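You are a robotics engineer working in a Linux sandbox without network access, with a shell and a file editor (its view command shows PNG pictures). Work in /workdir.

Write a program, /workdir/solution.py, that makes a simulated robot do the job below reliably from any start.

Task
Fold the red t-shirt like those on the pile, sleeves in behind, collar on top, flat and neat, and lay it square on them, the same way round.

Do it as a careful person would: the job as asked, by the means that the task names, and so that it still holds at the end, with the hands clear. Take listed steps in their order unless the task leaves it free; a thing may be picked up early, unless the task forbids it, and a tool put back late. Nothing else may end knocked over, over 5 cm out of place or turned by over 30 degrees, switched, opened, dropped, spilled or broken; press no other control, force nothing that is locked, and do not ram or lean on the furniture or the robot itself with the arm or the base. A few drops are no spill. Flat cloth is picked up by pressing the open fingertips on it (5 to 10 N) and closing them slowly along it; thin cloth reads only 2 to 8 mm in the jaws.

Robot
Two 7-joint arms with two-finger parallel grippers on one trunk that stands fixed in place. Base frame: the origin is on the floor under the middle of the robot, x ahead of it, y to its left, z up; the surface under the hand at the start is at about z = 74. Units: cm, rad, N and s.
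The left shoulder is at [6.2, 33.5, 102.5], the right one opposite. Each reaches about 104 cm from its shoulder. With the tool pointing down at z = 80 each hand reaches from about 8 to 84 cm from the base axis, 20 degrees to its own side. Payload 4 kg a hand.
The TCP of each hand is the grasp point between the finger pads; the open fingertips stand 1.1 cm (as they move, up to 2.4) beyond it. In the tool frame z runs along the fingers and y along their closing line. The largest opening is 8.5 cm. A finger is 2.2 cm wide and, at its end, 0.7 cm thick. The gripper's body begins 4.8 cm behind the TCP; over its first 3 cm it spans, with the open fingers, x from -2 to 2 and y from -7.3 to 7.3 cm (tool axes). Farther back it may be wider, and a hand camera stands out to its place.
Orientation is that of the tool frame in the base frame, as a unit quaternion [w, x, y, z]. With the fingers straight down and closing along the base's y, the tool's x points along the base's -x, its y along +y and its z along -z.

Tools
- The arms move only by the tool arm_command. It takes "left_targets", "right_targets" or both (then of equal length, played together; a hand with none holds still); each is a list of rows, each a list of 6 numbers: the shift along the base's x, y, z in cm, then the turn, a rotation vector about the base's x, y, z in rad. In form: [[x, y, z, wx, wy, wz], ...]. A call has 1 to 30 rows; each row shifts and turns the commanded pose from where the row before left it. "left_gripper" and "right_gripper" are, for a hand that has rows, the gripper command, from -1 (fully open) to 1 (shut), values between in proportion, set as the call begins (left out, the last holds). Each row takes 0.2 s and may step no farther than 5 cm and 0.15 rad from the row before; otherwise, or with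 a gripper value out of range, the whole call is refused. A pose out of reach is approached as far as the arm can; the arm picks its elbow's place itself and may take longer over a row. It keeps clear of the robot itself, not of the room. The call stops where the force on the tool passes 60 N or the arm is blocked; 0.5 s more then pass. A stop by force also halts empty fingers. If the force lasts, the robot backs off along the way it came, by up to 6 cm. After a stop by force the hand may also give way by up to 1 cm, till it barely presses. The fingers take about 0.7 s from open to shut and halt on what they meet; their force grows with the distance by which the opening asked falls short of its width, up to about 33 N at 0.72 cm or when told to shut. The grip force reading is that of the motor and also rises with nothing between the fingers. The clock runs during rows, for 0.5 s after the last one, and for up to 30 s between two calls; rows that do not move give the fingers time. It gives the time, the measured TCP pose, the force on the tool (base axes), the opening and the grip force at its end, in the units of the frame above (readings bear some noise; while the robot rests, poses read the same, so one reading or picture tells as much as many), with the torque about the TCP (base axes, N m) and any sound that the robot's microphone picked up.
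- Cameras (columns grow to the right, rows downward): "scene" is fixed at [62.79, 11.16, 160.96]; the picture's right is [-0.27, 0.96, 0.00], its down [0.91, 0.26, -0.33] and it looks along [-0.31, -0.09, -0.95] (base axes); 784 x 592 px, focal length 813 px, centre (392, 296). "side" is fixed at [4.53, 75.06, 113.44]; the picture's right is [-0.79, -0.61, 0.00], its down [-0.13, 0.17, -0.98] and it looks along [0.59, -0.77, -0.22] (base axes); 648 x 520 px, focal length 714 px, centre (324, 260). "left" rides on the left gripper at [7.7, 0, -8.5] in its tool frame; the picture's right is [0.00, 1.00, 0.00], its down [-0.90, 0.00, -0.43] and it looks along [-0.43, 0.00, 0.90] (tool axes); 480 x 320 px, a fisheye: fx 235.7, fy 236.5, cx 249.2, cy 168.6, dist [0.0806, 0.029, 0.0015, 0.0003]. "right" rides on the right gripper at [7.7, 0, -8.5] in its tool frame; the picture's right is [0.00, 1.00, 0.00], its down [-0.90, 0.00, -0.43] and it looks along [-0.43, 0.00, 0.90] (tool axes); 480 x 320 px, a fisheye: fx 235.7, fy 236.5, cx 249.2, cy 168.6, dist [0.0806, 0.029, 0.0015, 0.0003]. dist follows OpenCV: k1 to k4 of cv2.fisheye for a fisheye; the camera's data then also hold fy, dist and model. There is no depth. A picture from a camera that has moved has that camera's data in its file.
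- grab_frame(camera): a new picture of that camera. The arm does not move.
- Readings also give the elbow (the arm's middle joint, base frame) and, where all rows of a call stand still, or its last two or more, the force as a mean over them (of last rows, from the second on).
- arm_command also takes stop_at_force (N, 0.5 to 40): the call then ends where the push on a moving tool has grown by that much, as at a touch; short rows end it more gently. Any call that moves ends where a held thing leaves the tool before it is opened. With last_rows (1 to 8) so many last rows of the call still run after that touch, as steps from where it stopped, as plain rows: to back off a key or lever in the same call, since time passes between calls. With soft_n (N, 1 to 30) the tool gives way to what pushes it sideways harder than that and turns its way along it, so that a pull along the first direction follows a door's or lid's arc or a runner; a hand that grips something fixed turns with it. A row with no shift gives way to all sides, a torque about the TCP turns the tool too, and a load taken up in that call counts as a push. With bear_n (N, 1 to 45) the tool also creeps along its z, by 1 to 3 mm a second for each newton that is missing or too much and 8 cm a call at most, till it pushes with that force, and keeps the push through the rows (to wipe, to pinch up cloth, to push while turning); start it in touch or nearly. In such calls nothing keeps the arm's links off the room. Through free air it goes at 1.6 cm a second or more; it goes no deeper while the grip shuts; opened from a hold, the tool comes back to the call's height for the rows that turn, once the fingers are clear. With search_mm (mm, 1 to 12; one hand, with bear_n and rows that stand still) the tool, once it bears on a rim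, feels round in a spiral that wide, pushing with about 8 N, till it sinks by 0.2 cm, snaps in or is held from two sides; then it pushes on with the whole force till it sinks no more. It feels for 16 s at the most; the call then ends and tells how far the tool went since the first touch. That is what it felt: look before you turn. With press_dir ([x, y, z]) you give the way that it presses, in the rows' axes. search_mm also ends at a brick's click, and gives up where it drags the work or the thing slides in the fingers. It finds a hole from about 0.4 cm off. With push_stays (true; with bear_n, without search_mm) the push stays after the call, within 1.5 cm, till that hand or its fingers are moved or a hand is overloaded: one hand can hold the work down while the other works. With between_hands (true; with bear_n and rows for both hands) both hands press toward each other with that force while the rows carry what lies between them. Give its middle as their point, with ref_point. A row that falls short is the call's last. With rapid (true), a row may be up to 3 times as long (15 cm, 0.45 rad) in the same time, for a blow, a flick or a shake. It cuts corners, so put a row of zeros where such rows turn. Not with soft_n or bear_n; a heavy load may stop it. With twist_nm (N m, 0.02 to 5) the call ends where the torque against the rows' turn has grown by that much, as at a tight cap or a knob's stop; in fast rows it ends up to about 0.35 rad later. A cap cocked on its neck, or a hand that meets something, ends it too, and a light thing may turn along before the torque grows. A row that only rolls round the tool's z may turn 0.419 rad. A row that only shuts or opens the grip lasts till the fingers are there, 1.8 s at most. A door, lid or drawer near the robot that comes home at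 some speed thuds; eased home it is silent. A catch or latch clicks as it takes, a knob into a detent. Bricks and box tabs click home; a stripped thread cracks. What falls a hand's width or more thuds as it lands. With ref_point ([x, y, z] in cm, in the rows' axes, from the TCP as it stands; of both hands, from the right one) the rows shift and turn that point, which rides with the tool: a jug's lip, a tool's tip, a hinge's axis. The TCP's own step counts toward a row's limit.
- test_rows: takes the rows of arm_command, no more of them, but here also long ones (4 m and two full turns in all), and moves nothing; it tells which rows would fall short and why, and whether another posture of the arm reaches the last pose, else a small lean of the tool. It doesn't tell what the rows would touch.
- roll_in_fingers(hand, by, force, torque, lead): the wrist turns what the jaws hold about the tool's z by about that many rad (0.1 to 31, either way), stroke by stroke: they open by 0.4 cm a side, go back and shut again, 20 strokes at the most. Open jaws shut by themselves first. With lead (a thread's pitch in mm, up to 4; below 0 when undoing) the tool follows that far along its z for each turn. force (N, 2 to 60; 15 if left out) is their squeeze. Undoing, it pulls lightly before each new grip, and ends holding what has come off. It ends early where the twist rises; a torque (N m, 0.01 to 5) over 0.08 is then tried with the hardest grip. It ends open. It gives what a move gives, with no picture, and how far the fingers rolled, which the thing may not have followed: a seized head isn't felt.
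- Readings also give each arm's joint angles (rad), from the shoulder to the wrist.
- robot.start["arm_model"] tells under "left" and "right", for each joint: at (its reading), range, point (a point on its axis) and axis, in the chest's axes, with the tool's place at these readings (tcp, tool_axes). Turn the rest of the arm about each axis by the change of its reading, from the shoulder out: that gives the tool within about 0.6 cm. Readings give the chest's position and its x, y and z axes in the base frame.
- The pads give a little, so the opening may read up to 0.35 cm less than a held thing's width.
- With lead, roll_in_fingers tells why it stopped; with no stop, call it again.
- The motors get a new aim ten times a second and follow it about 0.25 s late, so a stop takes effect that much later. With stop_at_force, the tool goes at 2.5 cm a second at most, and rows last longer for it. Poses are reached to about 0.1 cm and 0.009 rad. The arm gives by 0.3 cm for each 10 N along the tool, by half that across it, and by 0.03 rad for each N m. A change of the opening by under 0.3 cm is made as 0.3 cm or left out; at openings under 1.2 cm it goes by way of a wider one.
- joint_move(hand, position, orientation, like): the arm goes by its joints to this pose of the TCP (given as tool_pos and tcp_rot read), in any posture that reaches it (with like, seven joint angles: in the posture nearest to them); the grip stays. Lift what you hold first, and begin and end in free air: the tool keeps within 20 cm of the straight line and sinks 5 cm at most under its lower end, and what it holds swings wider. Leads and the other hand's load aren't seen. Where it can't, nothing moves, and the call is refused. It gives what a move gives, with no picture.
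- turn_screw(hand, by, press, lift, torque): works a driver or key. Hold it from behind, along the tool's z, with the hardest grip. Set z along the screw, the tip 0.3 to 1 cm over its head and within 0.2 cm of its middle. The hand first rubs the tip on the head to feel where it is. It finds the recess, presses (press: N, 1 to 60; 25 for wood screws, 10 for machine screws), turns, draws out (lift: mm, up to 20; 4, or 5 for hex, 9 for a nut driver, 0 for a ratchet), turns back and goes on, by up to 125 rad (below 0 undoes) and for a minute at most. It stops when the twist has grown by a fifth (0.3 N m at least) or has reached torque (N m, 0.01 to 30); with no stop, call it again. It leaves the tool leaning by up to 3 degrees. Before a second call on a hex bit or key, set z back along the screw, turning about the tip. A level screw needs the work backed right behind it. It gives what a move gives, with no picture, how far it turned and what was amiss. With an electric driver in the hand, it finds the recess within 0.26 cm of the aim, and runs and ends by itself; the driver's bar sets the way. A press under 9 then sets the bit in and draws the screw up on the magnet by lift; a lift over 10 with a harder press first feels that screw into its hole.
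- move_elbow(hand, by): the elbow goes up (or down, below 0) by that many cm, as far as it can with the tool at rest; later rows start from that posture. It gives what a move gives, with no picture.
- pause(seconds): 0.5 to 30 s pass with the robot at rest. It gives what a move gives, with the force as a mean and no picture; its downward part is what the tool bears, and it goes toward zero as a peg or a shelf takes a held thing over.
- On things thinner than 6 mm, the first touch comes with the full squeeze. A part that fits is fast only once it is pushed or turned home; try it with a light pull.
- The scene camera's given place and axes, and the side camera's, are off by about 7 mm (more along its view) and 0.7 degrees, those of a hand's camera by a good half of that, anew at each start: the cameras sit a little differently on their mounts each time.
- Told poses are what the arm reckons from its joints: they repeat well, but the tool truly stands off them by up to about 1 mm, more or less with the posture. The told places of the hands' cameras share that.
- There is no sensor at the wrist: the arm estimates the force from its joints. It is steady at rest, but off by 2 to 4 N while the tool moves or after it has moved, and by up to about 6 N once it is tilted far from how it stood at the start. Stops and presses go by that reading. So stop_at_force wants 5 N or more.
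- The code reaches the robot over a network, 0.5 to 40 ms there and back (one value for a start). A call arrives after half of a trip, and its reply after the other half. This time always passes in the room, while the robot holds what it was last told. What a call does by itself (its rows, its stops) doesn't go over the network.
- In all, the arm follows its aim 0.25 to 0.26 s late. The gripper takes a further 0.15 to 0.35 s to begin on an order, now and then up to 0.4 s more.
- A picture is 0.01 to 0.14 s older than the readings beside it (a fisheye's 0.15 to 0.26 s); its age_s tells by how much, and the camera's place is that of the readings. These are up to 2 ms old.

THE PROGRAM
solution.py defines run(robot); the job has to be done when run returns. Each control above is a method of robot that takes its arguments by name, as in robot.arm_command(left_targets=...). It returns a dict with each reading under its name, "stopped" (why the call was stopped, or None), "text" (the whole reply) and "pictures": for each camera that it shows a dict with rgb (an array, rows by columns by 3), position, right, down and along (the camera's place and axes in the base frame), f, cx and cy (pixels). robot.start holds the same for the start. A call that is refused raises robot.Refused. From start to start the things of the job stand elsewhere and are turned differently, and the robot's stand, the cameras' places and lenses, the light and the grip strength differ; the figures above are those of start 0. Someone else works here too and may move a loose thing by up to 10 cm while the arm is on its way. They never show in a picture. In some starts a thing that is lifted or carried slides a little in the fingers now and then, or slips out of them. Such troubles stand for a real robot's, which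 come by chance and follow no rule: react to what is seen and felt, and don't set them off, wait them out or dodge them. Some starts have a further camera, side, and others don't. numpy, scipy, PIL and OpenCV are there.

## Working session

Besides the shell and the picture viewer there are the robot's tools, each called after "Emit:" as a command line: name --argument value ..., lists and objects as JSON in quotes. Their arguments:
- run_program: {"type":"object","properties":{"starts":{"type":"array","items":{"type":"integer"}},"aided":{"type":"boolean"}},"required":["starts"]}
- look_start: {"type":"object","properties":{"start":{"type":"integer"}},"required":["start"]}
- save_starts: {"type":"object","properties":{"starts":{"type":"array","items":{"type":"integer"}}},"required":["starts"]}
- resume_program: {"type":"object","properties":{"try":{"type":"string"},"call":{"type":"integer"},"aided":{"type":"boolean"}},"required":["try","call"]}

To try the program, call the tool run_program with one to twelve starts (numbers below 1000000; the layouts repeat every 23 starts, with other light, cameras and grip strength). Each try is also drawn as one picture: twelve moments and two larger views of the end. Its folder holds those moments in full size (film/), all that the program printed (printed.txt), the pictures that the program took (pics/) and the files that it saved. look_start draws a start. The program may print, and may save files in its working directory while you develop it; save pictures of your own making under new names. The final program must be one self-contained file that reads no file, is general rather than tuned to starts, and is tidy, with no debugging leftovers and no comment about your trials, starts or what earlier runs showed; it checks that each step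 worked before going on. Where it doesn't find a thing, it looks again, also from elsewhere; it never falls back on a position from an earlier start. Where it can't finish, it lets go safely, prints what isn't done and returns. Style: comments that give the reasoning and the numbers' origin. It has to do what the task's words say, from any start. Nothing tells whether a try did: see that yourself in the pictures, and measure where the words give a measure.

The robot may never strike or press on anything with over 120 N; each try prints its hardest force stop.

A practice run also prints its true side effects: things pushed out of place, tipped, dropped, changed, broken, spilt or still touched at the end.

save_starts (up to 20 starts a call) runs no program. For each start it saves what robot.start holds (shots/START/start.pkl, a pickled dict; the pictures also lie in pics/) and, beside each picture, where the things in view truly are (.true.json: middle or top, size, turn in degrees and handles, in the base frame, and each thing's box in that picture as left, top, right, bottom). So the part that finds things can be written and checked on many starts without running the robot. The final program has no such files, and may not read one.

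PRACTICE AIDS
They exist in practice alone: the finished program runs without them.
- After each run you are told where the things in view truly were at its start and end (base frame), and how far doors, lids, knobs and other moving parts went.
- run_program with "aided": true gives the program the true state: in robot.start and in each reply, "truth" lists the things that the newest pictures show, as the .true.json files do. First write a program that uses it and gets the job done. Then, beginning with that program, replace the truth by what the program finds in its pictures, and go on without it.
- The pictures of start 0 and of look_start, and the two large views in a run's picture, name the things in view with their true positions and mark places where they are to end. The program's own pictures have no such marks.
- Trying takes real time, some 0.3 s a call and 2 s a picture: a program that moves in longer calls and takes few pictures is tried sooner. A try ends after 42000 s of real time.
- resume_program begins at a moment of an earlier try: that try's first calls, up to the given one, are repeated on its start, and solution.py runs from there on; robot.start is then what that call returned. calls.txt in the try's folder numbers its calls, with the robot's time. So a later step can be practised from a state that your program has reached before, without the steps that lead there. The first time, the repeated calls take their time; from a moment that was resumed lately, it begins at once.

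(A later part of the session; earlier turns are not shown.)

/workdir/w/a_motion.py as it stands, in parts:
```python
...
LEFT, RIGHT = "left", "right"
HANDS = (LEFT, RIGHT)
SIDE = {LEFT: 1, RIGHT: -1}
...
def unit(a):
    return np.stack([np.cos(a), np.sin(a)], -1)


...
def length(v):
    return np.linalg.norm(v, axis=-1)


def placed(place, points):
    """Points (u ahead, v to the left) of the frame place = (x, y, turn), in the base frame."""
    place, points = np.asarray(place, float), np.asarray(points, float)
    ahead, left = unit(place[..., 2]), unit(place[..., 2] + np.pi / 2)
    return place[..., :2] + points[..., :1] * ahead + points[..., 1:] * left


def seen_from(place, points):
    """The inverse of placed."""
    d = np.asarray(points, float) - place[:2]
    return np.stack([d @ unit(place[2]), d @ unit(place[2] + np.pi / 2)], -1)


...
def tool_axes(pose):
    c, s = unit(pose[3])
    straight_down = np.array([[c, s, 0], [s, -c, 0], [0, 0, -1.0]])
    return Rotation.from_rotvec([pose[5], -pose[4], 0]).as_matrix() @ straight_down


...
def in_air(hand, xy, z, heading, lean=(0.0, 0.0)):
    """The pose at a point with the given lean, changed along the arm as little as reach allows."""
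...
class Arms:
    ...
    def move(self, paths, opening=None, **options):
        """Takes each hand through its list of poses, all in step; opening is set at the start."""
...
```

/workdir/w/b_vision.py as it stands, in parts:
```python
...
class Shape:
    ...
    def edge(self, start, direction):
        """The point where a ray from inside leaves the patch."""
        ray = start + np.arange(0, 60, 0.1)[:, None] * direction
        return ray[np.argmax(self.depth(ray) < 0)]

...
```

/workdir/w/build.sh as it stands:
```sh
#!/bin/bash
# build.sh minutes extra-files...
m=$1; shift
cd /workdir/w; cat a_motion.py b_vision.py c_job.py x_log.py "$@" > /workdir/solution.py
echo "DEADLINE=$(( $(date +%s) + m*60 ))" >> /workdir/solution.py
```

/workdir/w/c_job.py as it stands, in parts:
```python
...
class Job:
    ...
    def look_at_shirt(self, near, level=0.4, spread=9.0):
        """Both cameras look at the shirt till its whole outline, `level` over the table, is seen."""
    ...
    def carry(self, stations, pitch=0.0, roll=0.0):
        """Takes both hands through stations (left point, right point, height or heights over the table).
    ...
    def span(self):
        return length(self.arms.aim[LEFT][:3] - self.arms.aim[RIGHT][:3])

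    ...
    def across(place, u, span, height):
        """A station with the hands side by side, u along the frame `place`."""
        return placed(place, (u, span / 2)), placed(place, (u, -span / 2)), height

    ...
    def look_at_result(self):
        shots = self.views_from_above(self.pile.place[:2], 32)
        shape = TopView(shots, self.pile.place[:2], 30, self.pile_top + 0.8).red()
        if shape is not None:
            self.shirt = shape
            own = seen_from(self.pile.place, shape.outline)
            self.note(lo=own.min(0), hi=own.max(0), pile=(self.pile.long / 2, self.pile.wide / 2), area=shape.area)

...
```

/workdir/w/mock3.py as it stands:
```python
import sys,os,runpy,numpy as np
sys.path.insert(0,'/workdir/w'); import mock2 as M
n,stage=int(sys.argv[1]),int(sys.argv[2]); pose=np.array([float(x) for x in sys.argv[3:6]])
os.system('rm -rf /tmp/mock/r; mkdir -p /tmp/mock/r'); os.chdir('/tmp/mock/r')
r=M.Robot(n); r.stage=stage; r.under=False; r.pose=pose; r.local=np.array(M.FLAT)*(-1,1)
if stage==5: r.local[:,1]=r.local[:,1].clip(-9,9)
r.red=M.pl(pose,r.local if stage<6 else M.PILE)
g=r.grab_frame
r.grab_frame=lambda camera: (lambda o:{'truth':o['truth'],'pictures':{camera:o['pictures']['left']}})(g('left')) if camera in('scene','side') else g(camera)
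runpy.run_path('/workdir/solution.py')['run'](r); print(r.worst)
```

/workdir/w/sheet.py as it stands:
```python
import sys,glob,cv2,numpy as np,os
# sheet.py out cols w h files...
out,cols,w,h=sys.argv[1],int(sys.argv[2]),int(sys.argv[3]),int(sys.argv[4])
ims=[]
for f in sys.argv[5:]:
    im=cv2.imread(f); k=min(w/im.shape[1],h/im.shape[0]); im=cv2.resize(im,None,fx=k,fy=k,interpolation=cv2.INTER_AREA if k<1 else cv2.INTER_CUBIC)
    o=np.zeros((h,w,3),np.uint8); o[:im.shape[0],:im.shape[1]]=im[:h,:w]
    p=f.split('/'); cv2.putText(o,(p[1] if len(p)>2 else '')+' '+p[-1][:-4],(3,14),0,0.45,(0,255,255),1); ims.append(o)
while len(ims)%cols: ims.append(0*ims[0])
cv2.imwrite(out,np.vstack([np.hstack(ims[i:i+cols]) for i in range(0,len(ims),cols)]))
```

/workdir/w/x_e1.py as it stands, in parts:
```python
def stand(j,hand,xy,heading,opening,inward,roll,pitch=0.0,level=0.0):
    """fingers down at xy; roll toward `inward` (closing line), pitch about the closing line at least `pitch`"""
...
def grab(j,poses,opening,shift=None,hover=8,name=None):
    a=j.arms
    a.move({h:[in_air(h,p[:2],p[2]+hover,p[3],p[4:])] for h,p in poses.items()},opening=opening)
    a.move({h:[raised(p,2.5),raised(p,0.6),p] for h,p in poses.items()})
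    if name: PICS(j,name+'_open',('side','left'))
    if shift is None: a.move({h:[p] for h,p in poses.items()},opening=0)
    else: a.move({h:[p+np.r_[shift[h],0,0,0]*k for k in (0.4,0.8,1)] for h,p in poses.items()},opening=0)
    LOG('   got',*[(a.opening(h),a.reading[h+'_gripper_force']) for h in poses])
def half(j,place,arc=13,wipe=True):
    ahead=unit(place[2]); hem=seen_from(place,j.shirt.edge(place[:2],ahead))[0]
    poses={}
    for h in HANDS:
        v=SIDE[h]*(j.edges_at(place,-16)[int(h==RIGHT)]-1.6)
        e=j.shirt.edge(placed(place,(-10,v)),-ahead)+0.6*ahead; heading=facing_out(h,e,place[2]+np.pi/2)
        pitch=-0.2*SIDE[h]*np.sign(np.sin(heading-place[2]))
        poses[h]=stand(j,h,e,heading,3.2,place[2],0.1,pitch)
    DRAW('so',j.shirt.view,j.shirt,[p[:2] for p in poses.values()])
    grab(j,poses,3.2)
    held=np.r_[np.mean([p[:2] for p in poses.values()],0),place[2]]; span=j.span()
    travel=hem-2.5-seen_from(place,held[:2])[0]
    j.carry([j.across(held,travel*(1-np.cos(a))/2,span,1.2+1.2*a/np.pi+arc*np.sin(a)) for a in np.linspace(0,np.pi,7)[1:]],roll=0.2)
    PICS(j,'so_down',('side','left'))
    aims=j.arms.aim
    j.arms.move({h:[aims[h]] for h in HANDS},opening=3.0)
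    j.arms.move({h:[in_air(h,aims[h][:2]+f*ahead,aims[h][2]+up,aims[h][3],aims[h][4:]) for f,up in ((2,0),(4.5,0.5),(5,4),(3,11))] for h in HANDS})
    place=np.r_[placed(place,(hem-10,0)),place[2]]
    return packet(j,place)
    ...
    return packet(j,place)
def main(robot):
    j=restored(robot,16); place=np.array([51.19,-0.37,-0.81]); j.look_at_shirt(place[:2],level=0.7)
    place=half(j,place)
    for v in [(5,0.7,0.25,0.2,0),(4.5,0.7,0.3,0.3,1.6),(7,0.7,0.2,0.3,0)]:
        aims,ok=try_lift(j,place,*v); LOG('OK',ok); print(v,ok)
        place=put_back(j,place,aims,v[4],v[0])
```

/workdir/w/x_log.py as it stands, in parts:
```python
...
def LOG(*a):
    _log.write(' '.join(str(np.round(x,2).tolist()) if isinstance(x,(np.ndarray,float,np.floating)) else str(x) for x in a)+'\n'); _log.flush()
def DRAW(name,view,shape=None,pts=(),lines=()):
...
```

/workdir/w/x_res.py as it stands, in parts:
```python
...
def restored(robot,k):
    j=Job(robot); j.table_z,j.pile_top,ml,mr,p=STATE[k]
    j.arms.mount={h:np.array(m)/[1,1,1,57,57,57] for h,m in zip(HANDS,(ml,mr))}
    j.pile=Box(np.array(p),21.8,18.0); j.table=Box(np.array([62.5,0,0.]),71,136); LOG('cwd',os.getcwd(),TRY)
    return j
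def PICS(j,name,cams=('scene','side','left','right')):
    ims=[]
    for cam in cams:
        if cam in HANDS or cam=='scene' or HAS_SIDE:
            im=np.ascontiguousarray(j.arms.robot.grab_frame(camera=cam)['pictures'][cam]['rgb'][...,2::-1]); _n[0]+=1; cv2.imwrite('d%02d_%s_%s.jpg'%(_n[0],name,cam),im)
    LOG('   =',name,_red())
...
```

View /workdir/w/s.png

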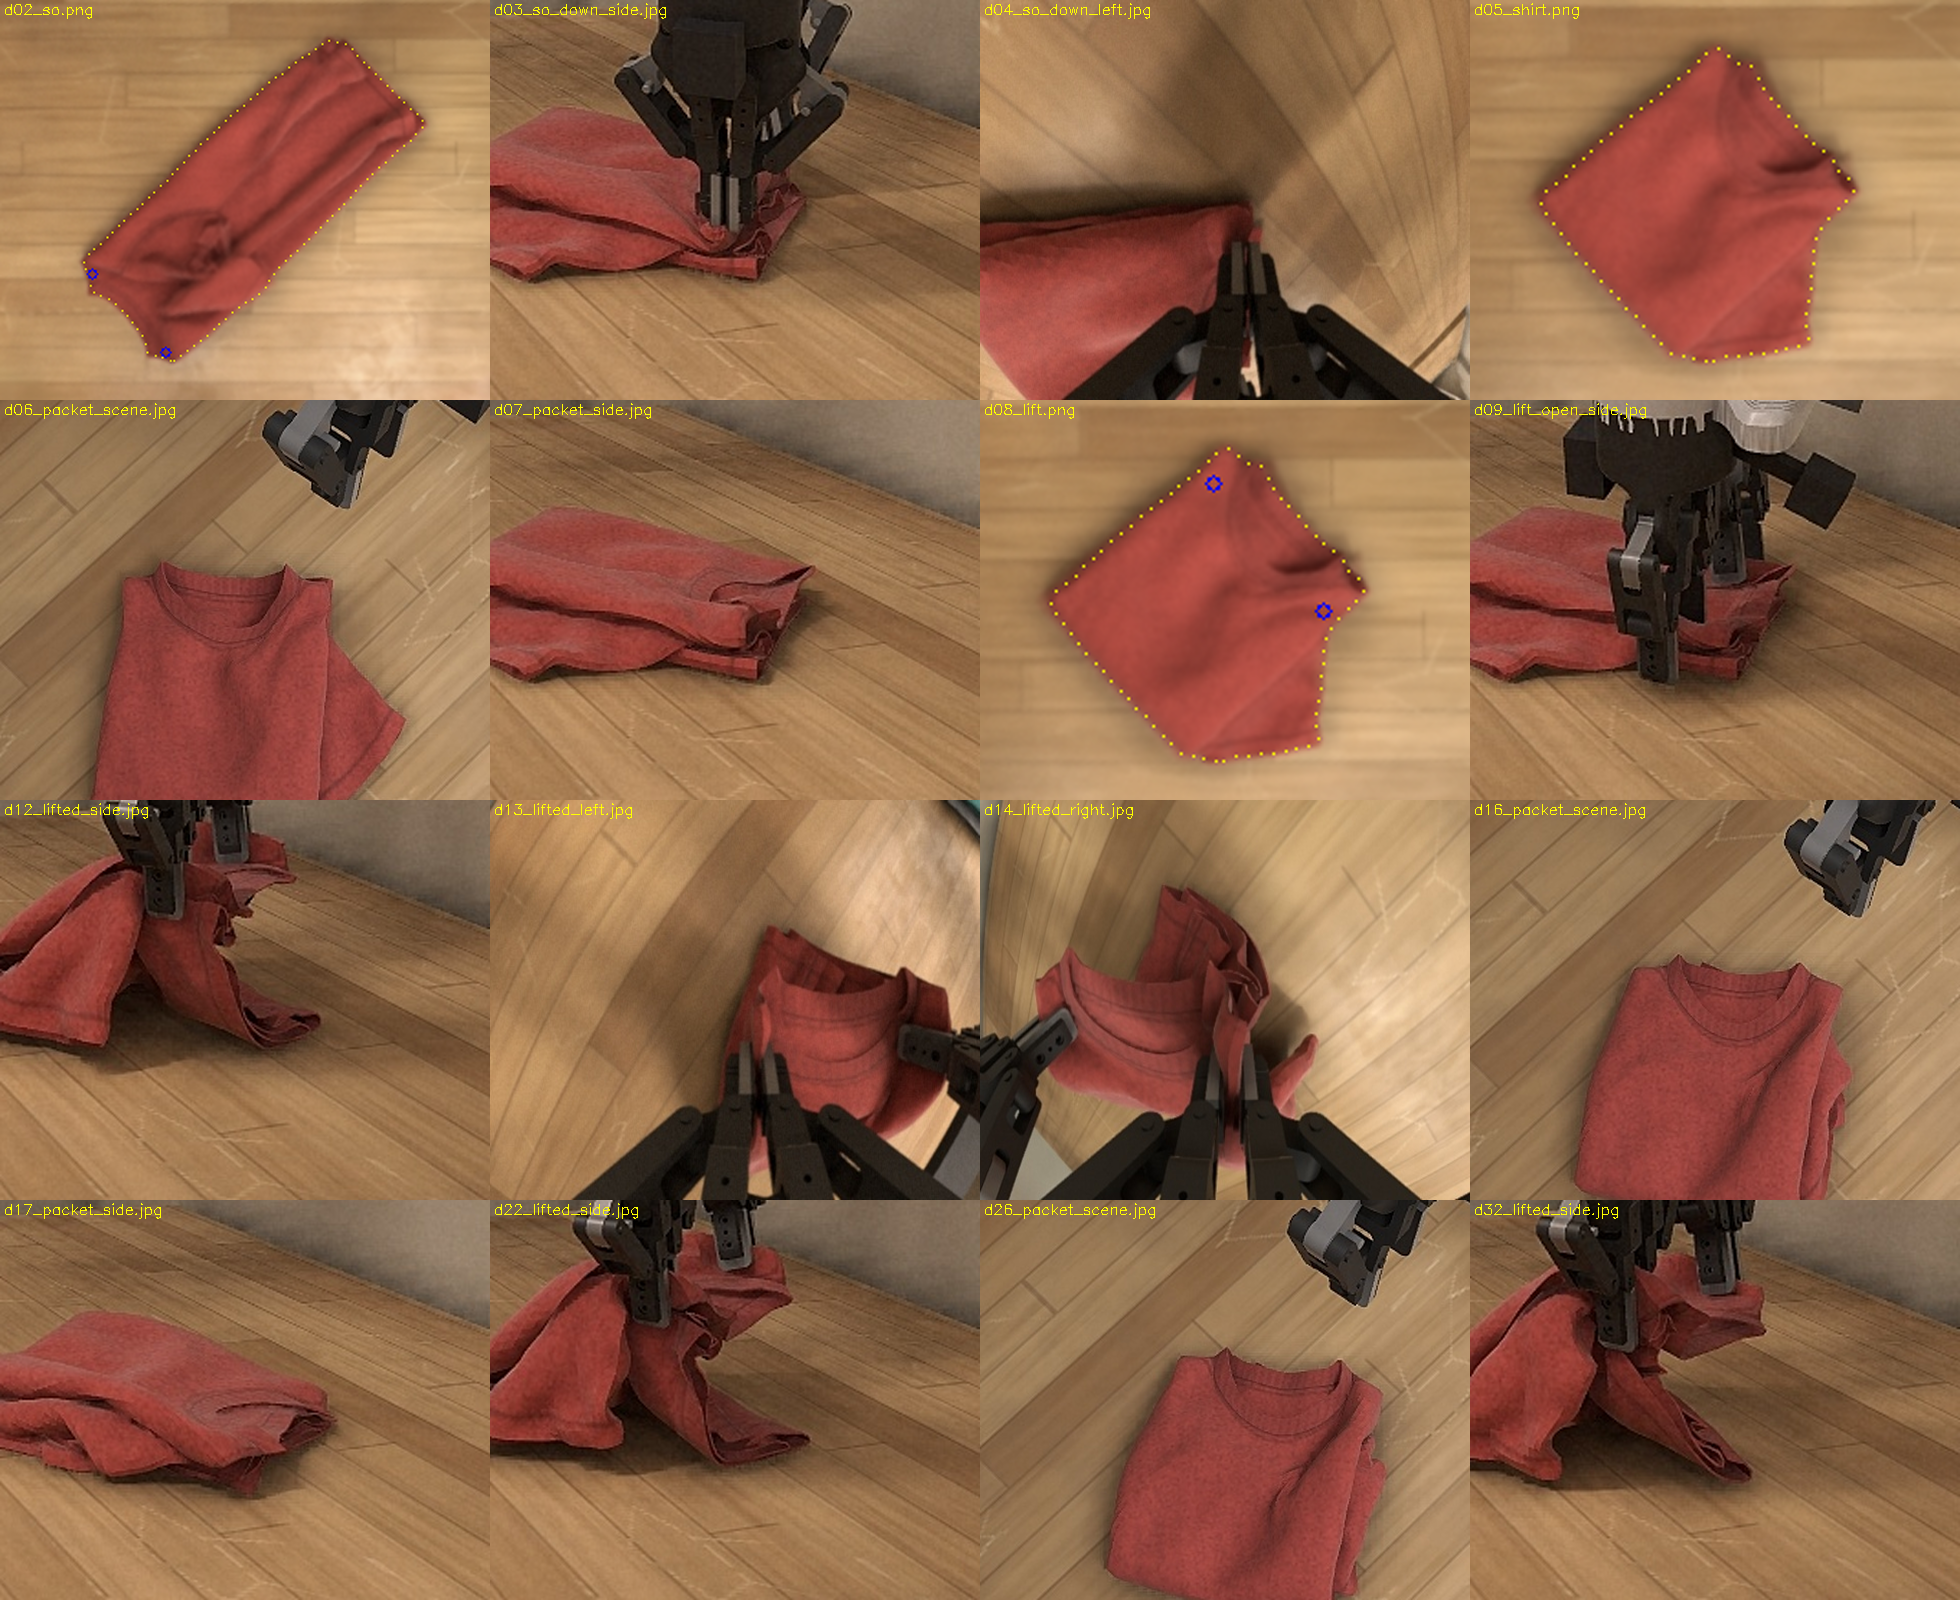

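```bash
cd /workdir; ls runs/012_start10/film; python3 w/sheet.py w/s.png 3 650 490 $(for k in 10 21 9 15 7 8; do ls runs/012_start$k/film/* | tail -1; done); for k in 10 21; do sed -n '/## fold_in_half/,$p' runs/012_start$k/log.txt | cut -c1-250 | sed 's/ J\[[^]]*\]//g'; done
```

```text
00_0s.png
01_19s.png
02_31s.png
03_50s.png
04_69s.png
05_85s.png
06_101s.png
07_112s.png
08_136s.png
09_166s.png
10_176s.png
11_198s.png
## fold_in_half t 184.0 real 4778
pinch left [68.81, -10.27] -0.8 right [59.1, -19.79] -0.8 TRUTH c[[68.4, -11.7, 75.9], [62.4, -19.3, 76.4], [41.6, 8.5, 76.5], [46.7, 7.7, 76.0]] n[36.4, 14.2, 74.2] open 0.5 top 79.3
  t=187.0 dt=3.0 rows=10 real=6  L [69.1,-9.61,84.74] F[-0.3,0.6,2.0] w=4.47 g=0.0 R [58.65,-20.54,84.64] F[-3.6,-0.9,-0.6] w=4.53 g=0.0
   unmoved 0.0
   unmoved 0.0
  t=188.3 dt=1.3 rows=4 real=17  L [69.34,-9.66,77.08] F[-2.2,1.7,5.2] w=4.53 g=0.6 R [58.65,-20.53,76.84] F[-3.6,-0.5,3.1] w=4.53 g=0.1
  t=189.8 dt=1.5 rows=1 real=50  L [69.27,-9.65,76.85] F[-0.8,2.0,2.5] w=0.21 g=29.6 R [58.62,-20.54,76.64] F[-3.4,1.8,-0.2] w=0.21 g=30.0
   got (0.21, 29.6) (0.21, 30.0)
  t=193.2 dt=3.4 rows=14 real=102  L [43.64,16.47,78.46] F[-0.5,0.2,1.8] w=0.21 g=29.8 R [32.98,5.7,78.52] F[-3.0,0.1,-0.8] w=0.21 g=29.8
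  t=195.4 dt=2.2 rows=4 real=73  L [43.68,16.43,90.51] F[-0.4,0.6,-0.8] w=4.95 g=0.1 R [32.97,5.65,90.55] F[-2.4,0.6,-1.9] w=5.01 g=0.0
  t=197.9 dt=2.5 rows=9 real=26  L [34.18,21.41,114.0] F[-1.4,-0.9,0.7] w=5.01 g=0.0 R [35.69,-9.87,114.04] F[-2.9,0.2,-2.5] w=5.01 g=0.1
LATE
END real 5058
## fold_in_half t 183.9 real 4742
pinch left [62.53, 19.77] 0.73 right [70.59, 10.74] 0.73 TRUTH c[[61.3, 22.0, 76.4], [71.8, 13.3, 76.9], [42.1, -4.3, 76.1], [39.5, 2.7, 74.4]] n[37.1, -10.6, 74.2] open 0.48 top 77.9
  t=187.6 dt=3.7 rows=10 real=8  L [62.29,19.95,84.52] F[1.9,-0.5,2.9] w=5.04 g=0.0 R [70.58,9.98,84.57] F[1.0,-2.1,-1.1] w=5.04 g=0.0
   unmoved 0.0
   unmoved 0.0
  t=189.0 dt=1.4 rows=4 real=23  L [62.3,19.93,76.65] F[1.0,1.1,4.1] w=5.04 g=0.2 R [70.82,10.1,76.84] F[0.1,-2.9,4.9] w=5.04 g=0.1
  t=191.9 dt=2.9 rows=1 real=109  L [62.28,19.88,76.63] F[2.6,-2.3,2.8] w=0.53 g=43.0 R [70.6,10.32,76.83] F[0.8,-1.5,5.0] w=0.53 g=42.7
   got (0.53, 43.0) (0.53, 42.7)
  t=195.2 dt=3.3 rows=14 real=133  L [36.29,-3.34,78.6] F[1.2,1.8,0.8] w=0.53 g=42.8 R [44.87,-13.07,78.47] F[0.4,0.4,3.2] w=0.53 g=43.2
LATE
END real 5018
```

View /workdir/w/s.png

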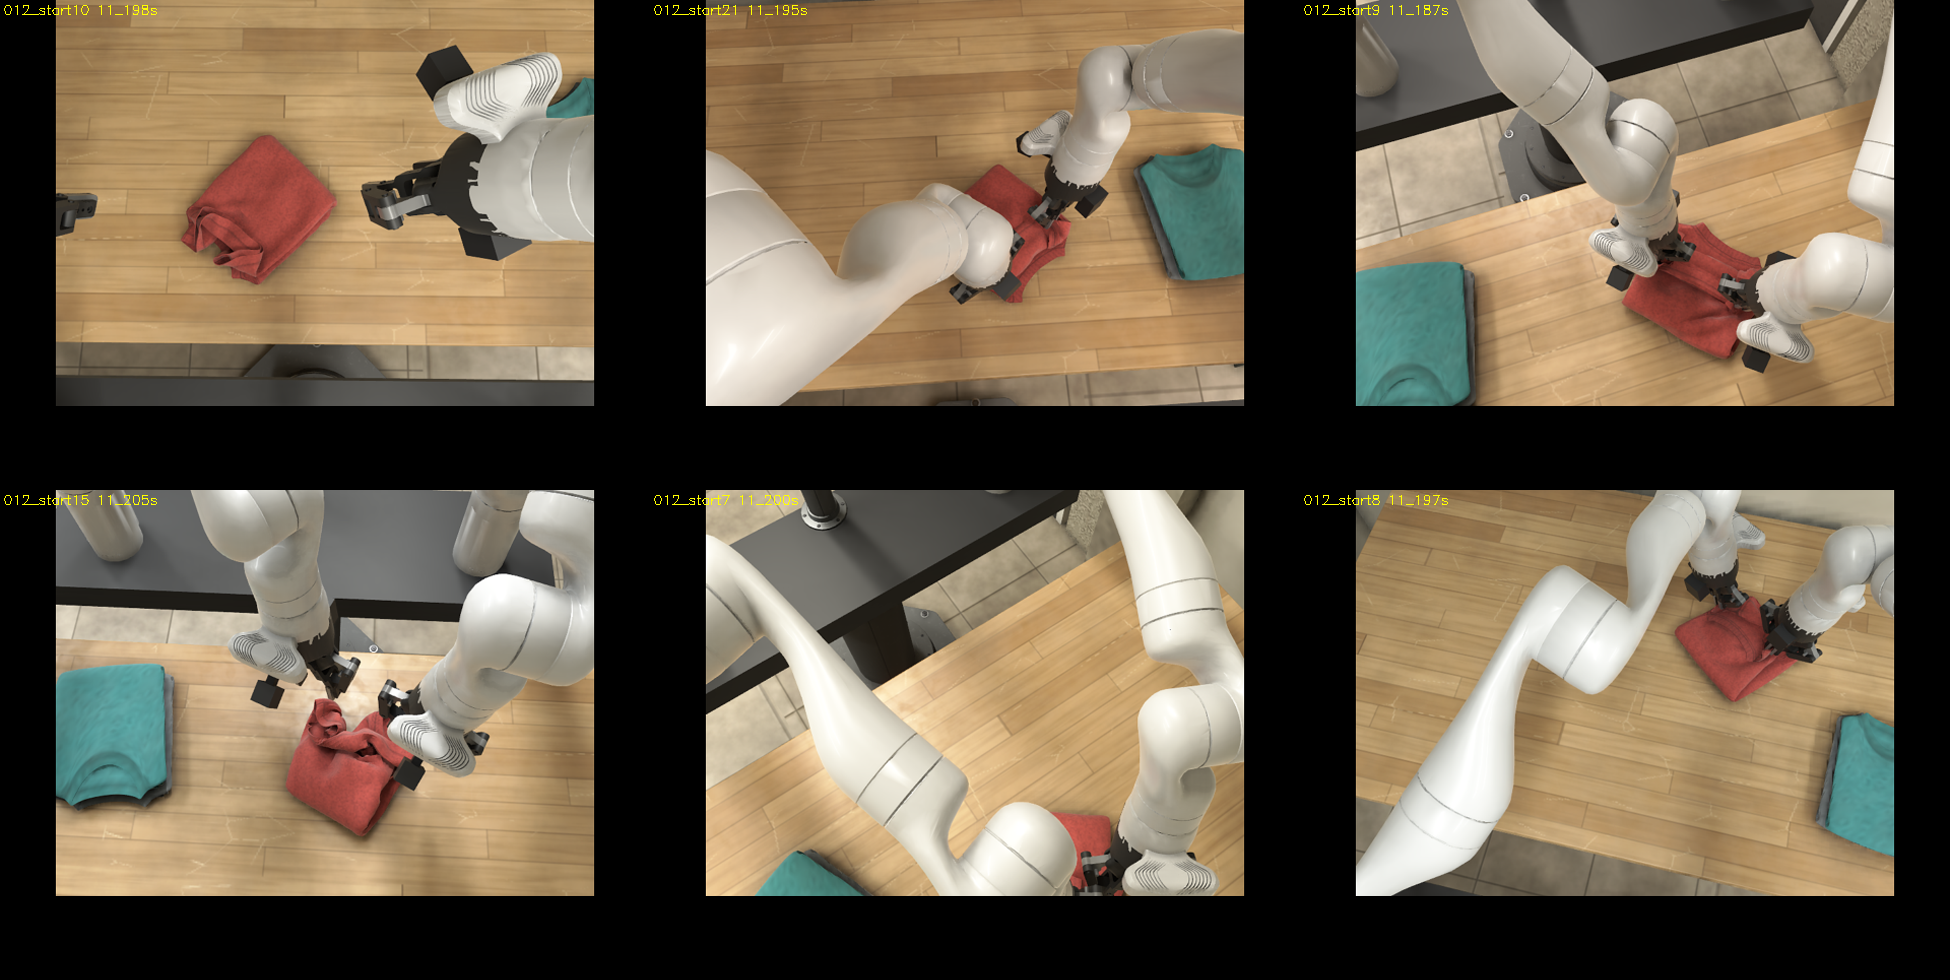

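```bash
cd /workdir; python3 - <<'E'
s=open('w/x_e1.py').read()
s=s[:s.index('def main')]
s=s.replace("1.2+1.2*a/np.pi+arc*np.sin(a)","1.2+1.2*a/np.pi+arc*np.sin(a)**0.5")
open('w/x_p1.py','w').write(s)
E
cat > w/x_e2.py <<'E'

def drop(pose,w):
    ax=tool_axes(pose); return 1.1*abs(ax[2,0])+(w/2+0.7)*abs(ax[2,1])
def transfer(j,place,strip,below,roll=0.3,press=0.4,bite=2.4):
    own=seen_from(place,j.shirt.outline); top=own[:,0].max(); u=top-below; long=np.ptp(own[:,0])
    mid=placed(place,(u,0)); poses,shifts={},{}; w=0
    ed={}
    for h in HANDS:
        out=SIDE[h]*unit(place[2]+np.pi/2); e=[length(s.edge(mid,out)-mid) for s in (strip,j.shirt)]
        ed[h]=(min(e),min(max(e),min(e)+2.5)); LOG('edges',h,np.array(e))
    w=4.0+max(b-a for a,b in ed.values())
    for h in HANDS:
        inward=place[2]-SIDE[h]*np.pi/2; lo,hi=ed[h]; c=hi+0.7-w/2*np.cos(roll)
        poses[h]=stand(j,h,placed(place,(u,SIDE[h]*c)),place[2],w,inward,roll,level=-press)
        shifts[h]=np.r_[(c-(lo-bite))*unit(inward),-0.5*w/2*np.sin(roll)]
    DRAW('lift',j.shirt.view,[strip,j.shirt],[p[:2] for p in poses.values()])
    grab(j,poses,w,shifts)
    aims=j.arms.aim; span=j.span(); held=np.r_[(aims[LEFT][:2]+aims[RIGHT][:2])/2,place[2]]
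    pile=j.pile.place; z=j.pile_top-j.table_z; hang=long-below; grip=hang-long/2+0.3
    j.carry([j.across(held,-0.3,span,3),j.across(held,-0.25*hang,span,0.7*hang),j.across(held,-0.5*hang,span,z+hang+2)],roll=roll)
    PICS(j,'hang')
    j.carry([j.across(pile,grip-0.75*hang,span,z+hang+2)],roll=roll)
    PICS(j,'over',('scene','left','right'))
    ends={h:in_air(h,p,j.pile_top+3,pile[2],-roll*SIDE[h]*unit(pile[2]+np.pi/2)) for h,p in zip(HANDS,j.across(pile,grip,span,0))}
    zs=np.array([z+0.9+drop(ends[h],3)-1.2*np.sin(length(ends[h][4:])) for h in HANDS]); LOG('zs',zs,ends[LEFT])
    j.carry([j.across(pile,grip-0.72*hang,span,z+hang-1),j.across(pile,grip-0.35*hang,span,z+0.6*hang),j.across(pile,grip-1.5,span,zs+2.5),j.across(pile,grip,span,zs)],roll=roll)
    PICS(j,'down',('scene','left','right'))
    aims=j.arms.aim; out={h:SIDE[h]*unit(pile[2]+np.pi/2) for h in HANDS}
    j.arms.move({h:[aims[h]] for h in HANDS},opening=3.0)
    j.arms.move({h:[in_air(h,aims[h][:2]+f*out[h],aims[h][2]+up,aims[h][3],aims[h][4:]) for f,up in ((2,0),(4.5,0.5),(5,4),(5,11))] for h in HANDS})
    j.look_at_result()
def main(robot):
    j=restored(robot,16); place=np.array([51.19,-0.37,-0.81]); strip=j.look_at_shirt(place[:2],level=0.7)
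    place=half(j,place,arc=4)
    transfer(j,place,strip,7.0)
E
w/build.sh 60 x_res.py x_p1.py x_e2.py; python3 w/mock3.py 16 5 51.19 -0.37 -0.81; grep -v "^  t=" /tmp/mock/r/log.txt | cut -c1-200 | tail -12
```

```text
{'stretch': (70.66, 6, 20.9), '-near': (-41.29, 5, 9.4), 'j6': (1.78, 6, 25.0), '-low': (-5.33, 6, 22.2), '-gap': (-13.49, 6, 13.2), 'j7': (1.65, 6, 25.0), 'outside': (-16.7, 6, 13.9)}
   = packet TRUTH c[[0, 0, 0], [0, 0, 0], [0, 0, 0], [0, 0, 0]] n[0, 0, 0] open 0 top 0
edges left [8.2, 8.3]
edges right [9.6, 9.2]
   got (0.3, 0.1) (0.3, 0.0)
   = hang TRUTH c[[0, 0, 0], [0, 0, 0], [0, 0, 0], [0, 0, 0]] n[0, 0, 0] open 0 top 0
   = over TRUTH c[[0, 0, 0], [0, 0, 0], [0, 0, 0], [0, 0, 0]] n[0, 0, 0] open 0 top 0
zs [5.52, 4.94] [55.37, -49.84, 80.73, 0.5, 0.49, -0.86]
   = down TRUTH c[[0, 0, 0], [0, 0, 0], [0, 0, 0], [0, 0, 0]] n[0, 0, 0] open 0 top 0
## look_at_result t 32.2 real 2
   = lo [-13.22, -9.28] hi [8.81, 9.23] pile [10.9, 9.0] area 379.96 TRUTH c[[0, 0, 0], [0, 0, 0], [0, 0, 0], [0, 0, 0]] n[0, 0, 0] open 0 top 0
{"red": {"name": "red t-shirt", "own_corners": [[0, 0, 0], [0, 0, 0], [0, 0, 0], [0, 0, 0]], "neck": [0, 0, 0], "lies_open": 0, "top_z": 0}, "teal": {"name": "folded teal t-shirt", "centre": [54.98718
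END real 2
```

```bash
cd /workdir; ls; ls -la w; wc -l w/*.py; cat w/build.sh
```

```text
pics
runs
shots
solution.py
start0
w
total 12868
drwxr-xr-x 3 agent agent    4096 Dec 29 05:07 .
drwxr-xr-x 7 agent agent    4096 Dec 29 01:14 ..
-rw-r--r-- 1 agent agent    9460 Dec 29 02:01 a_motion.py
-rw-r--r-- 1 agent agent   15069 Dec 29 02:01 b_vision.py
-rwxr-xr-x 1 agent agent     213 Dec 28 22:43 build.sh
-rw-r--r-- 1 agent agent   29574 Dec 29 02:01 c_job.py
-rw-r--r-- 1 agent agent    1096 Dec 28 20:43 cam.py
-rw-r--r-- 1 agent agent    1022 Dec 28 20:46 e2.py
-rw-r--r-- 1 agent agent    3124 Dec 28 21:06 e3.py
-rw-r--r-- 1 agent agent    5106 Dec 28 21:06 lib0.py
-rw-r--r-- 1 agent agent 2098661 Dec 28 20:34 m_scene0.png
-rw-r--r-- 1 agent agent 1942263 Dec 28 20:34 m_scene1.png
-rw-r--r-- 1 agent agent    1319 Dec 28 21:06 mock.py
-rw-r--r-- 1 agent agent    7747 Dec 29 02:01 mock2.py
-rw-r--r-- 1 agent agent     678 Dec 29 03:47 mock3.py
-rw-r--r-- 1 agent agent    1066 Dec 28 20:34 mont.py
-rw-r--r-- 1 agent agent 2828678 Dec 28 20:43 o1.png
-rw-r--r-- 1 agent agent     596 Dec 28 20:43 o1.py
-rw-r--r-- 1 agent agent   26129 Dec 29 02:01 old_c_job.py
-rw-r--r-- 1 agent agent   75905 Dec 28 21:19 ps.log
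-rw-r--r-- 1 agent agent     632 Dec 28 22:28 red.py
-rw-r--r-- 1 agent agent 1624526 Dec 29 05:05 s.png
-rw-r--r-- 1 agent agent 2543750 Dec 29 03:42 s2.png
drwxr-xr-x 2 agent agent    4096 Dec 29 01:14 scenes
-rw-r--r-- 1 agent agent     644 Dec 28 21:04 sheet.py
-rw-r--r-- 1 agent agent    1201 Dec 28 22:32 t1.py
-rw-r--r-- 1 agent agent     581 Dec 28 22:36 t2.py
-rw-r--r-- 1 agent agent    1389 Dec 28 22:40 t3.py
-rw-r--r-- 1 agent agent    1459 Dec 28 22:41 t4.py
-rw-r--r-- 1 agent agent    1039 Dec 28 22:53 t5.py
-rw-r--r-- 1 agent agent    1587 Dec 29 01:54 t6.py
-rw-r--r-- 1 agent agent    1350 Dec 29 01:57 t7.py
-rw-r--r-- 1 agent agent     500 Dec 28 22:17 v6.py
-rw-r--r-- 1 agent agent    1039 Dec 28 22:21 v6b.py
-rw-r--r-- 1 agent agent     590 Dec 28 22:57 x_b4.py
-rw-r--r-- 1 agent agent    1056 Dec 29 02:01 x_b5.py
-rw-r--r-- 1 agent agent     766 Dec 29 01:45 x_cal.py
-rw-r--r-- 1 agent agent    4433 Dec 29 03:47 x_e1.py
-rw-r--r-- 1 agent agent    2317 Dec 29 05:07 x_e2.py
-rw-r--r-- 1 agent agent    5282 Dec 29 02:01 x_log.py
-rw-r--r-- 1 agent agent    4111 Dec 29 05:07 x_p1.py
-rw-r--r-- 1 agent agent    1302 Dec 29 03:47 x_res.py
-rw-r--r-- 1 agent agent     457 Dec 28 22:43 x_survey.py
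-rw-r--r-- 1 agent agent    2285 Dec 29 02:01 x_under.py
-rw-r--r-- 1 agent agent    1070 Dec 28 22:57 x_var.py
-rw-r--r-- 1 agent agent 1786034 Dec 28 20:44 z1.png
-rw-r--r-- 1 agent agent     731 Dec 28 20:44 z1.py
   213 w/a_motion.py
   288 w/b_vision.py
   553 w/c_job.py
    22 w/cam.py
    19 w/e2.py
    53 w/e3.py
    90 w/lib0.py
    23 w/mock.py
    97 w/mock2.py
    10 w/mock3.py
    21 w/mont.py
    16 w/o1.py
   485 w/old_c_job.py
    13 w/red.py
    10 w/sheet.py
    22 w/t1.py
    12 w/t2.py
    25 w/t3.py
    23 w/t4.py
    17 w/t5.py
    27 w/t6.py
    19 w/t7.py
    14 w/v6.py
    20 w/v6b.py
    13 w/x_b4.py
    13 w/x_b5.py
    18 w/x_cal.py
    69 w/x_e1.py
    35 w/x_e2.py
    82 w/x_log.py
    63 w/x_p1.py
    21 w/x_res.py
     5 w/x_survey.py
    28 w/x_under.py
    15 w/x_var.py
    14 w/z1.py
  2468 total
#!/bin/bash
# build.sh minutes extra-files...
m=$1; shift
cd /workdir/w; cat a_motion.py b_vision.py c_job.py x_log.py "$@" > /workdir/solution.py
echo "DEADLINE=$(( $(date +%s) + m*60 ))" >> /workdir/solution.py
```

```bash
cd /workdir; cat w/a_motion.py
```

```text
import cv2
import numpy as np
from scipy.spatial.transform import Rotation

LEFT, RIGHT = "left", "right"
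HANDS = (LEFT, RIGHT)
SIDE = {LEFT: 1, RIGHT: -1}
OTHER = {LEFT: RIGHT, RIGHT: LEFT}
UP = np.array([0.0, 0.0, 1.0])


class Mishap(Exception):
    """A step did not work as planned; the job goes on from a fresh look."""


# ---------------------------------------------------------------- plane geometry

def unit(a):
    return np.stack([np.cos(a), np.sin(a)], -1)


def angle(v):
    v = np.asarray(v)
    return np.arctan2(v[..., 1], v[..., 0])


def wrap(a):
    return (a + np.pi) % (2 * np.pi) - np.pi


def length(v):
    return np.linalg.norm(v, axis=-1)


def placed(place, points):
    """Points (u ahead, v to the left) of the frame place = (x, y, turn), in the base frame."""
    place, points = np.asarray(place, float), np.asarray(points, float)
    ahead, left = unit(place[..., 2]), unit(place[..., 2] + np.pi / 2)
    return place[..., :2] + points[..., :1] * ahead + points[..., 1:] * left


def seen_from(place, points):
    """The inverse of placed."""
    d = np.asarray(points, float) - place[:2]
    return np.stack([d @ unit(place[2]), d @ unit(place[2] + np.pi / 2)], -1)


def lattice(us, vs):
    return np.stack(np.meshgrid(us, vs, indexing="ij"), -1)


def along_line(points, step):
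    """Evenly spaced points along a polyline."""
    points = np.asarray(points, float)
    run = np.r_[0, np.cumsum(length(np.diff(points, axis=0)))]
    at = np.arange(0, run[-1], step)
    return np.stack([np.interp(at, run, column) for column in points.T], -1)


# ---------------------------------------------------------------- the arms
# A pose is (x, y, z, heading, lean x, lean y): the place of the shut fingertips, the compass
# direction of the camera's side of the hand, and how far the fingers point away from straight down.

SHOULDER = {hand: np.array([6.2, 33.4 * SIDE[hand], 102.5]) for hand in HANDS}
UPPER_ARM, FOREARM, HAND_LENGTH = 42.1, 31.45, 33.35    # from the joints of the arm model
TIP = 2.4                                               # shut fingertips beyond the TCP
CAMERA = np.array([7.7, 0.0, -8.5 - TIP])               # from the fingertips, in tool axes
WIDE_OPEN = 8.5


def tool_axes(pose):
    c, s = unit(pose[3])
    straight_down = np.array([[c, s, 0], [s, -c, 0], [0, 0, -1.0]])
    return Rotation.from_rotvec([pose[5], -pose[4], 0]).as_matrix() @ straight_down


def bearing(hand, point):
    return angle(np.asarray(point)[..., :2] - SHOULDER[hand][:2])


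def raised(pose, by):
    return pose + np.array([0, 0, by, 0, 0, 0])


def stretch(hand, point, lean):
    """Distance from shoulder to wrist (73.5 with a straight elbow) for each lean vector."""
    tilt = length(lean)[..., None]
    fingers = np.concatenate([lean * np.sinc(tilt / np.pi), -np.cos(tilt)], -1)
    return length(point - HAND_LENGTH * fingers - SHOULDER[hand])


def in_air(hand, xy, z, heading, lean=(0.0, 0.0)):
    """The pose at a point with the given lean, changed along the arm as little as reach allows."""
    point, extra = np.r_[xy, z], np.arange(-0.9, 1.8, 0.01)
    leans = lean + extra[:, None] * unit(bearing(hand, xy))
    need = stretch(hand, point, leans)
    beyond = np.maximum(need - max(69.0, need.min() + 0.6), 0) + np.maximum(33 - need, 0)
    return np.r_[point, heading, leans[np.argmin(beyond + np.abs(extra))]]


def facing_out(hand, xy, heading):
    """Of the two headings along a line, the one that points away from the shoulder."""
    out = bearing(hand, xy)
    return out + (heading - out + np.pi / 2) % np.pi - np.pi / 2


def on_cloth(hand, xy, z, heading, opening, roll=0.0):
    """The pose that sets the open fingertips down at height z, or None if out of reach.

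    Both tips touch only if the hand leans square to its closing line, so at a far point the
    heading gives way toward the arm's own bearing. With a roll, the outer finger is the lower one.
    """
    short = np.interp(opening, [0, 2, 4, 6], [0, 0.05, 0.23, 0.55])    # open fingers are shorter
    z += (opening / 2 + 0.35) * np.sin(roll) - short
    for share, most in ((0, 0.6), (0.25, 0.6), (0.5, 0.6), (0.75, 0.7), (1, 1.1)):
        turned = heading + share * (bearing(hand, xy) - heading)
        ahead, inward = unit(turned), unit(turned - SIDE[hand] * np.pi / 2)
        for tilt in np.arange(0, most, 0.02):
            # A leaning finger, 2.2 cm wide, stands on its rear corner.
            point = np.r_[xy + 0.5 * min(1, 4 * tilt) * ahead, z + 1.1 * np.sin(tilt)]
            lean = tilt * ahead + roll * inward
            if max(stretch(hand, point + dz * UP, lean) for dz in (0, 3)) < 71:
                return np.r_[point, turned, lean]
    return None


class Arms:
    """Moves the hands through poses and keeps track of where they were sent."""

    def __init__(self, robot):
        self.robot, self.reading = robot, robot.start
        self.aim = {hand: self.unwound(hand) for hand in HANDS}
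        self.mount = {hand: np.zeros(6) for hand in HANDS}

    def unwound(self, hand):
        """The measured pose; the last joint tells which way round its heading is wound."""
        wound = -SIDE[hand] * self.reading[hand + "_joint angles"][6]
        return self.measured(hand, bearing(hand, self.reading[hand + "_tool_pos"]) + wound)

    def untangle(self):
        """An arm whose shoulder is turned round backward soon meets its limits: turn it forward."""
        for hand in HANDS:
            if abs(self.reading[hand + "_joint angles"][0]) > 1.5:
                pose = np.r_[SHOULDER[hand] + (40, 0, 4), 0, 0, 0]
                turn = np.roll(Rotation.from_matrix(tool_axes(pose)).as_quat(), 1)
                self.reading = self.robot.joint_move(hand=hand, position=(pose[:3] + TIP * UP).tolist(),
                                                     orientation=turn.tolist(), like=[0, 0.35, 0, 1.45, 0, 1.4, 0])
                self.aim[hand] = self.unwound(hand)

    def measured(self, hand, heading):
        axes = Rotation.from_quat(np.roll(self.reading[hand + "_tcp_rot"], -1)).as_matrix()
        fingers = axes[:, 2]
        lean = unit(angle(fingers)) * np.arccos(np.clip(-fingers[2], -1, 1))
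        upright = Rotation.from_rotvec([-lean[1], lean[0], 0]).apply(axes[:, 0])
        tip = self.reading[hand + "_tool_pos"] + TIP * fingers
        return np.r_[tip, heading + wrap(angle(upright) - heading), lean]

    def opening(self, hand):
        return self.reading[hand + "_gripper_width"]

    @staticmethod
    def rows(start, end, count):
        poses = np.linspace(start, end, count + 1)
        axes = np.array([tool_axes(pose) for pose in poses])
        shifts = np.diff(poses[:, :3] - TIP * axes[:, :, 2], axis=0)
        turns = Rotation.from_matrix(axes[1:] @ axes[:-1].transpose(0, 2, 1)).as_rotvec()
        return np.hstack([shifts, turns])

    def move(self, paths, opening=None, **options):
        """Takes each hand through its list of poses, all in step; opening is set at the start."""
        rows, sent = {hand: [] for hand in paths}, {hand: [self.aim[hand]] for hand in paths}
        for poses in zip(*paths.values()):
            count = 1
            while True:
                leg = {h: self.rows(sent[h][-1], pose, count) for h, pose in zip(paths, poses)}
                every = np.vstack(list(leg.values()))
                excess = max(length(every[:, :3]).max() / 4.95, length(every[:, 3:]).max() / 0.148)
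                if excess <= 1:
                    break
                count = max(count + 1, int(count * excess))
            for hand, pose in zip(paths, poses):
                rows[hand] += leg[hand].tolist()
                sent[hand] += list(np.linspace(sent[hand][-1], pose, count + 1)[1:])
        total = len(sent[hand]) - 1
        if opening is not None:
            options.update({hand + "_gripper": 1 - 2 * opening / WIDE_OPEN for hand in paths})
        for first in range(0, total, 30):
            last = min(first + 30, total)
            targets = {hand + "_targets": rows[hand][first:last] for hand in paths}
            self.reading = self.robot.arm_command(**targets, **options)
            trouble = self.reading["stopped"] or ("out of reach" in self.reading["text"] and "out of reach")
            for hand in paths:
                goal = sent[hand][last]
                reached = self.measured(hand, (sent[hand][first][3] + goal[3]) / 2)
                if length(reached[:3] - goal[:3]) > 2:
                    trouble = trouble or "the %s hand fell short" % hand
            for hand in paths:
                passed = np.array(sent[hand][first:last + 1])
                nearest = passed[np.argmin(length(passed[:, :3] - self.reading[hand + "_tool_pos"]))]
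                self.aim[hand] = self.measured(hand, nearest[3]) if trouble else passed[-1]
            if trouble:
                raise Mishap(trouble)

    def picture(self, hand):
        """A picture by this hand's camera, with balls that cover the other arm."""
        shot = dict(self.robot.grab_frame(camera=hand)["pictures"][hand], hand=hand)
        pose = self.aim[OTHER[hand]]
        axes = tool_axes(pose)
        limb = [pose[:3] - 4 * axes[:, 2], pose[:3] - HAND_LENGTH * axes[:, 2],
                self.reading[OTHER[hand] + "_elbow"], SHOULDER[OTHER[hand]]]
        shot["balls"] = [(point, 7.5) for point in along_line(limb, 7)] + [(pose[:3] + axes @ CAMERA, 5)]
        return remounted(shot, self.mount[hand])
```

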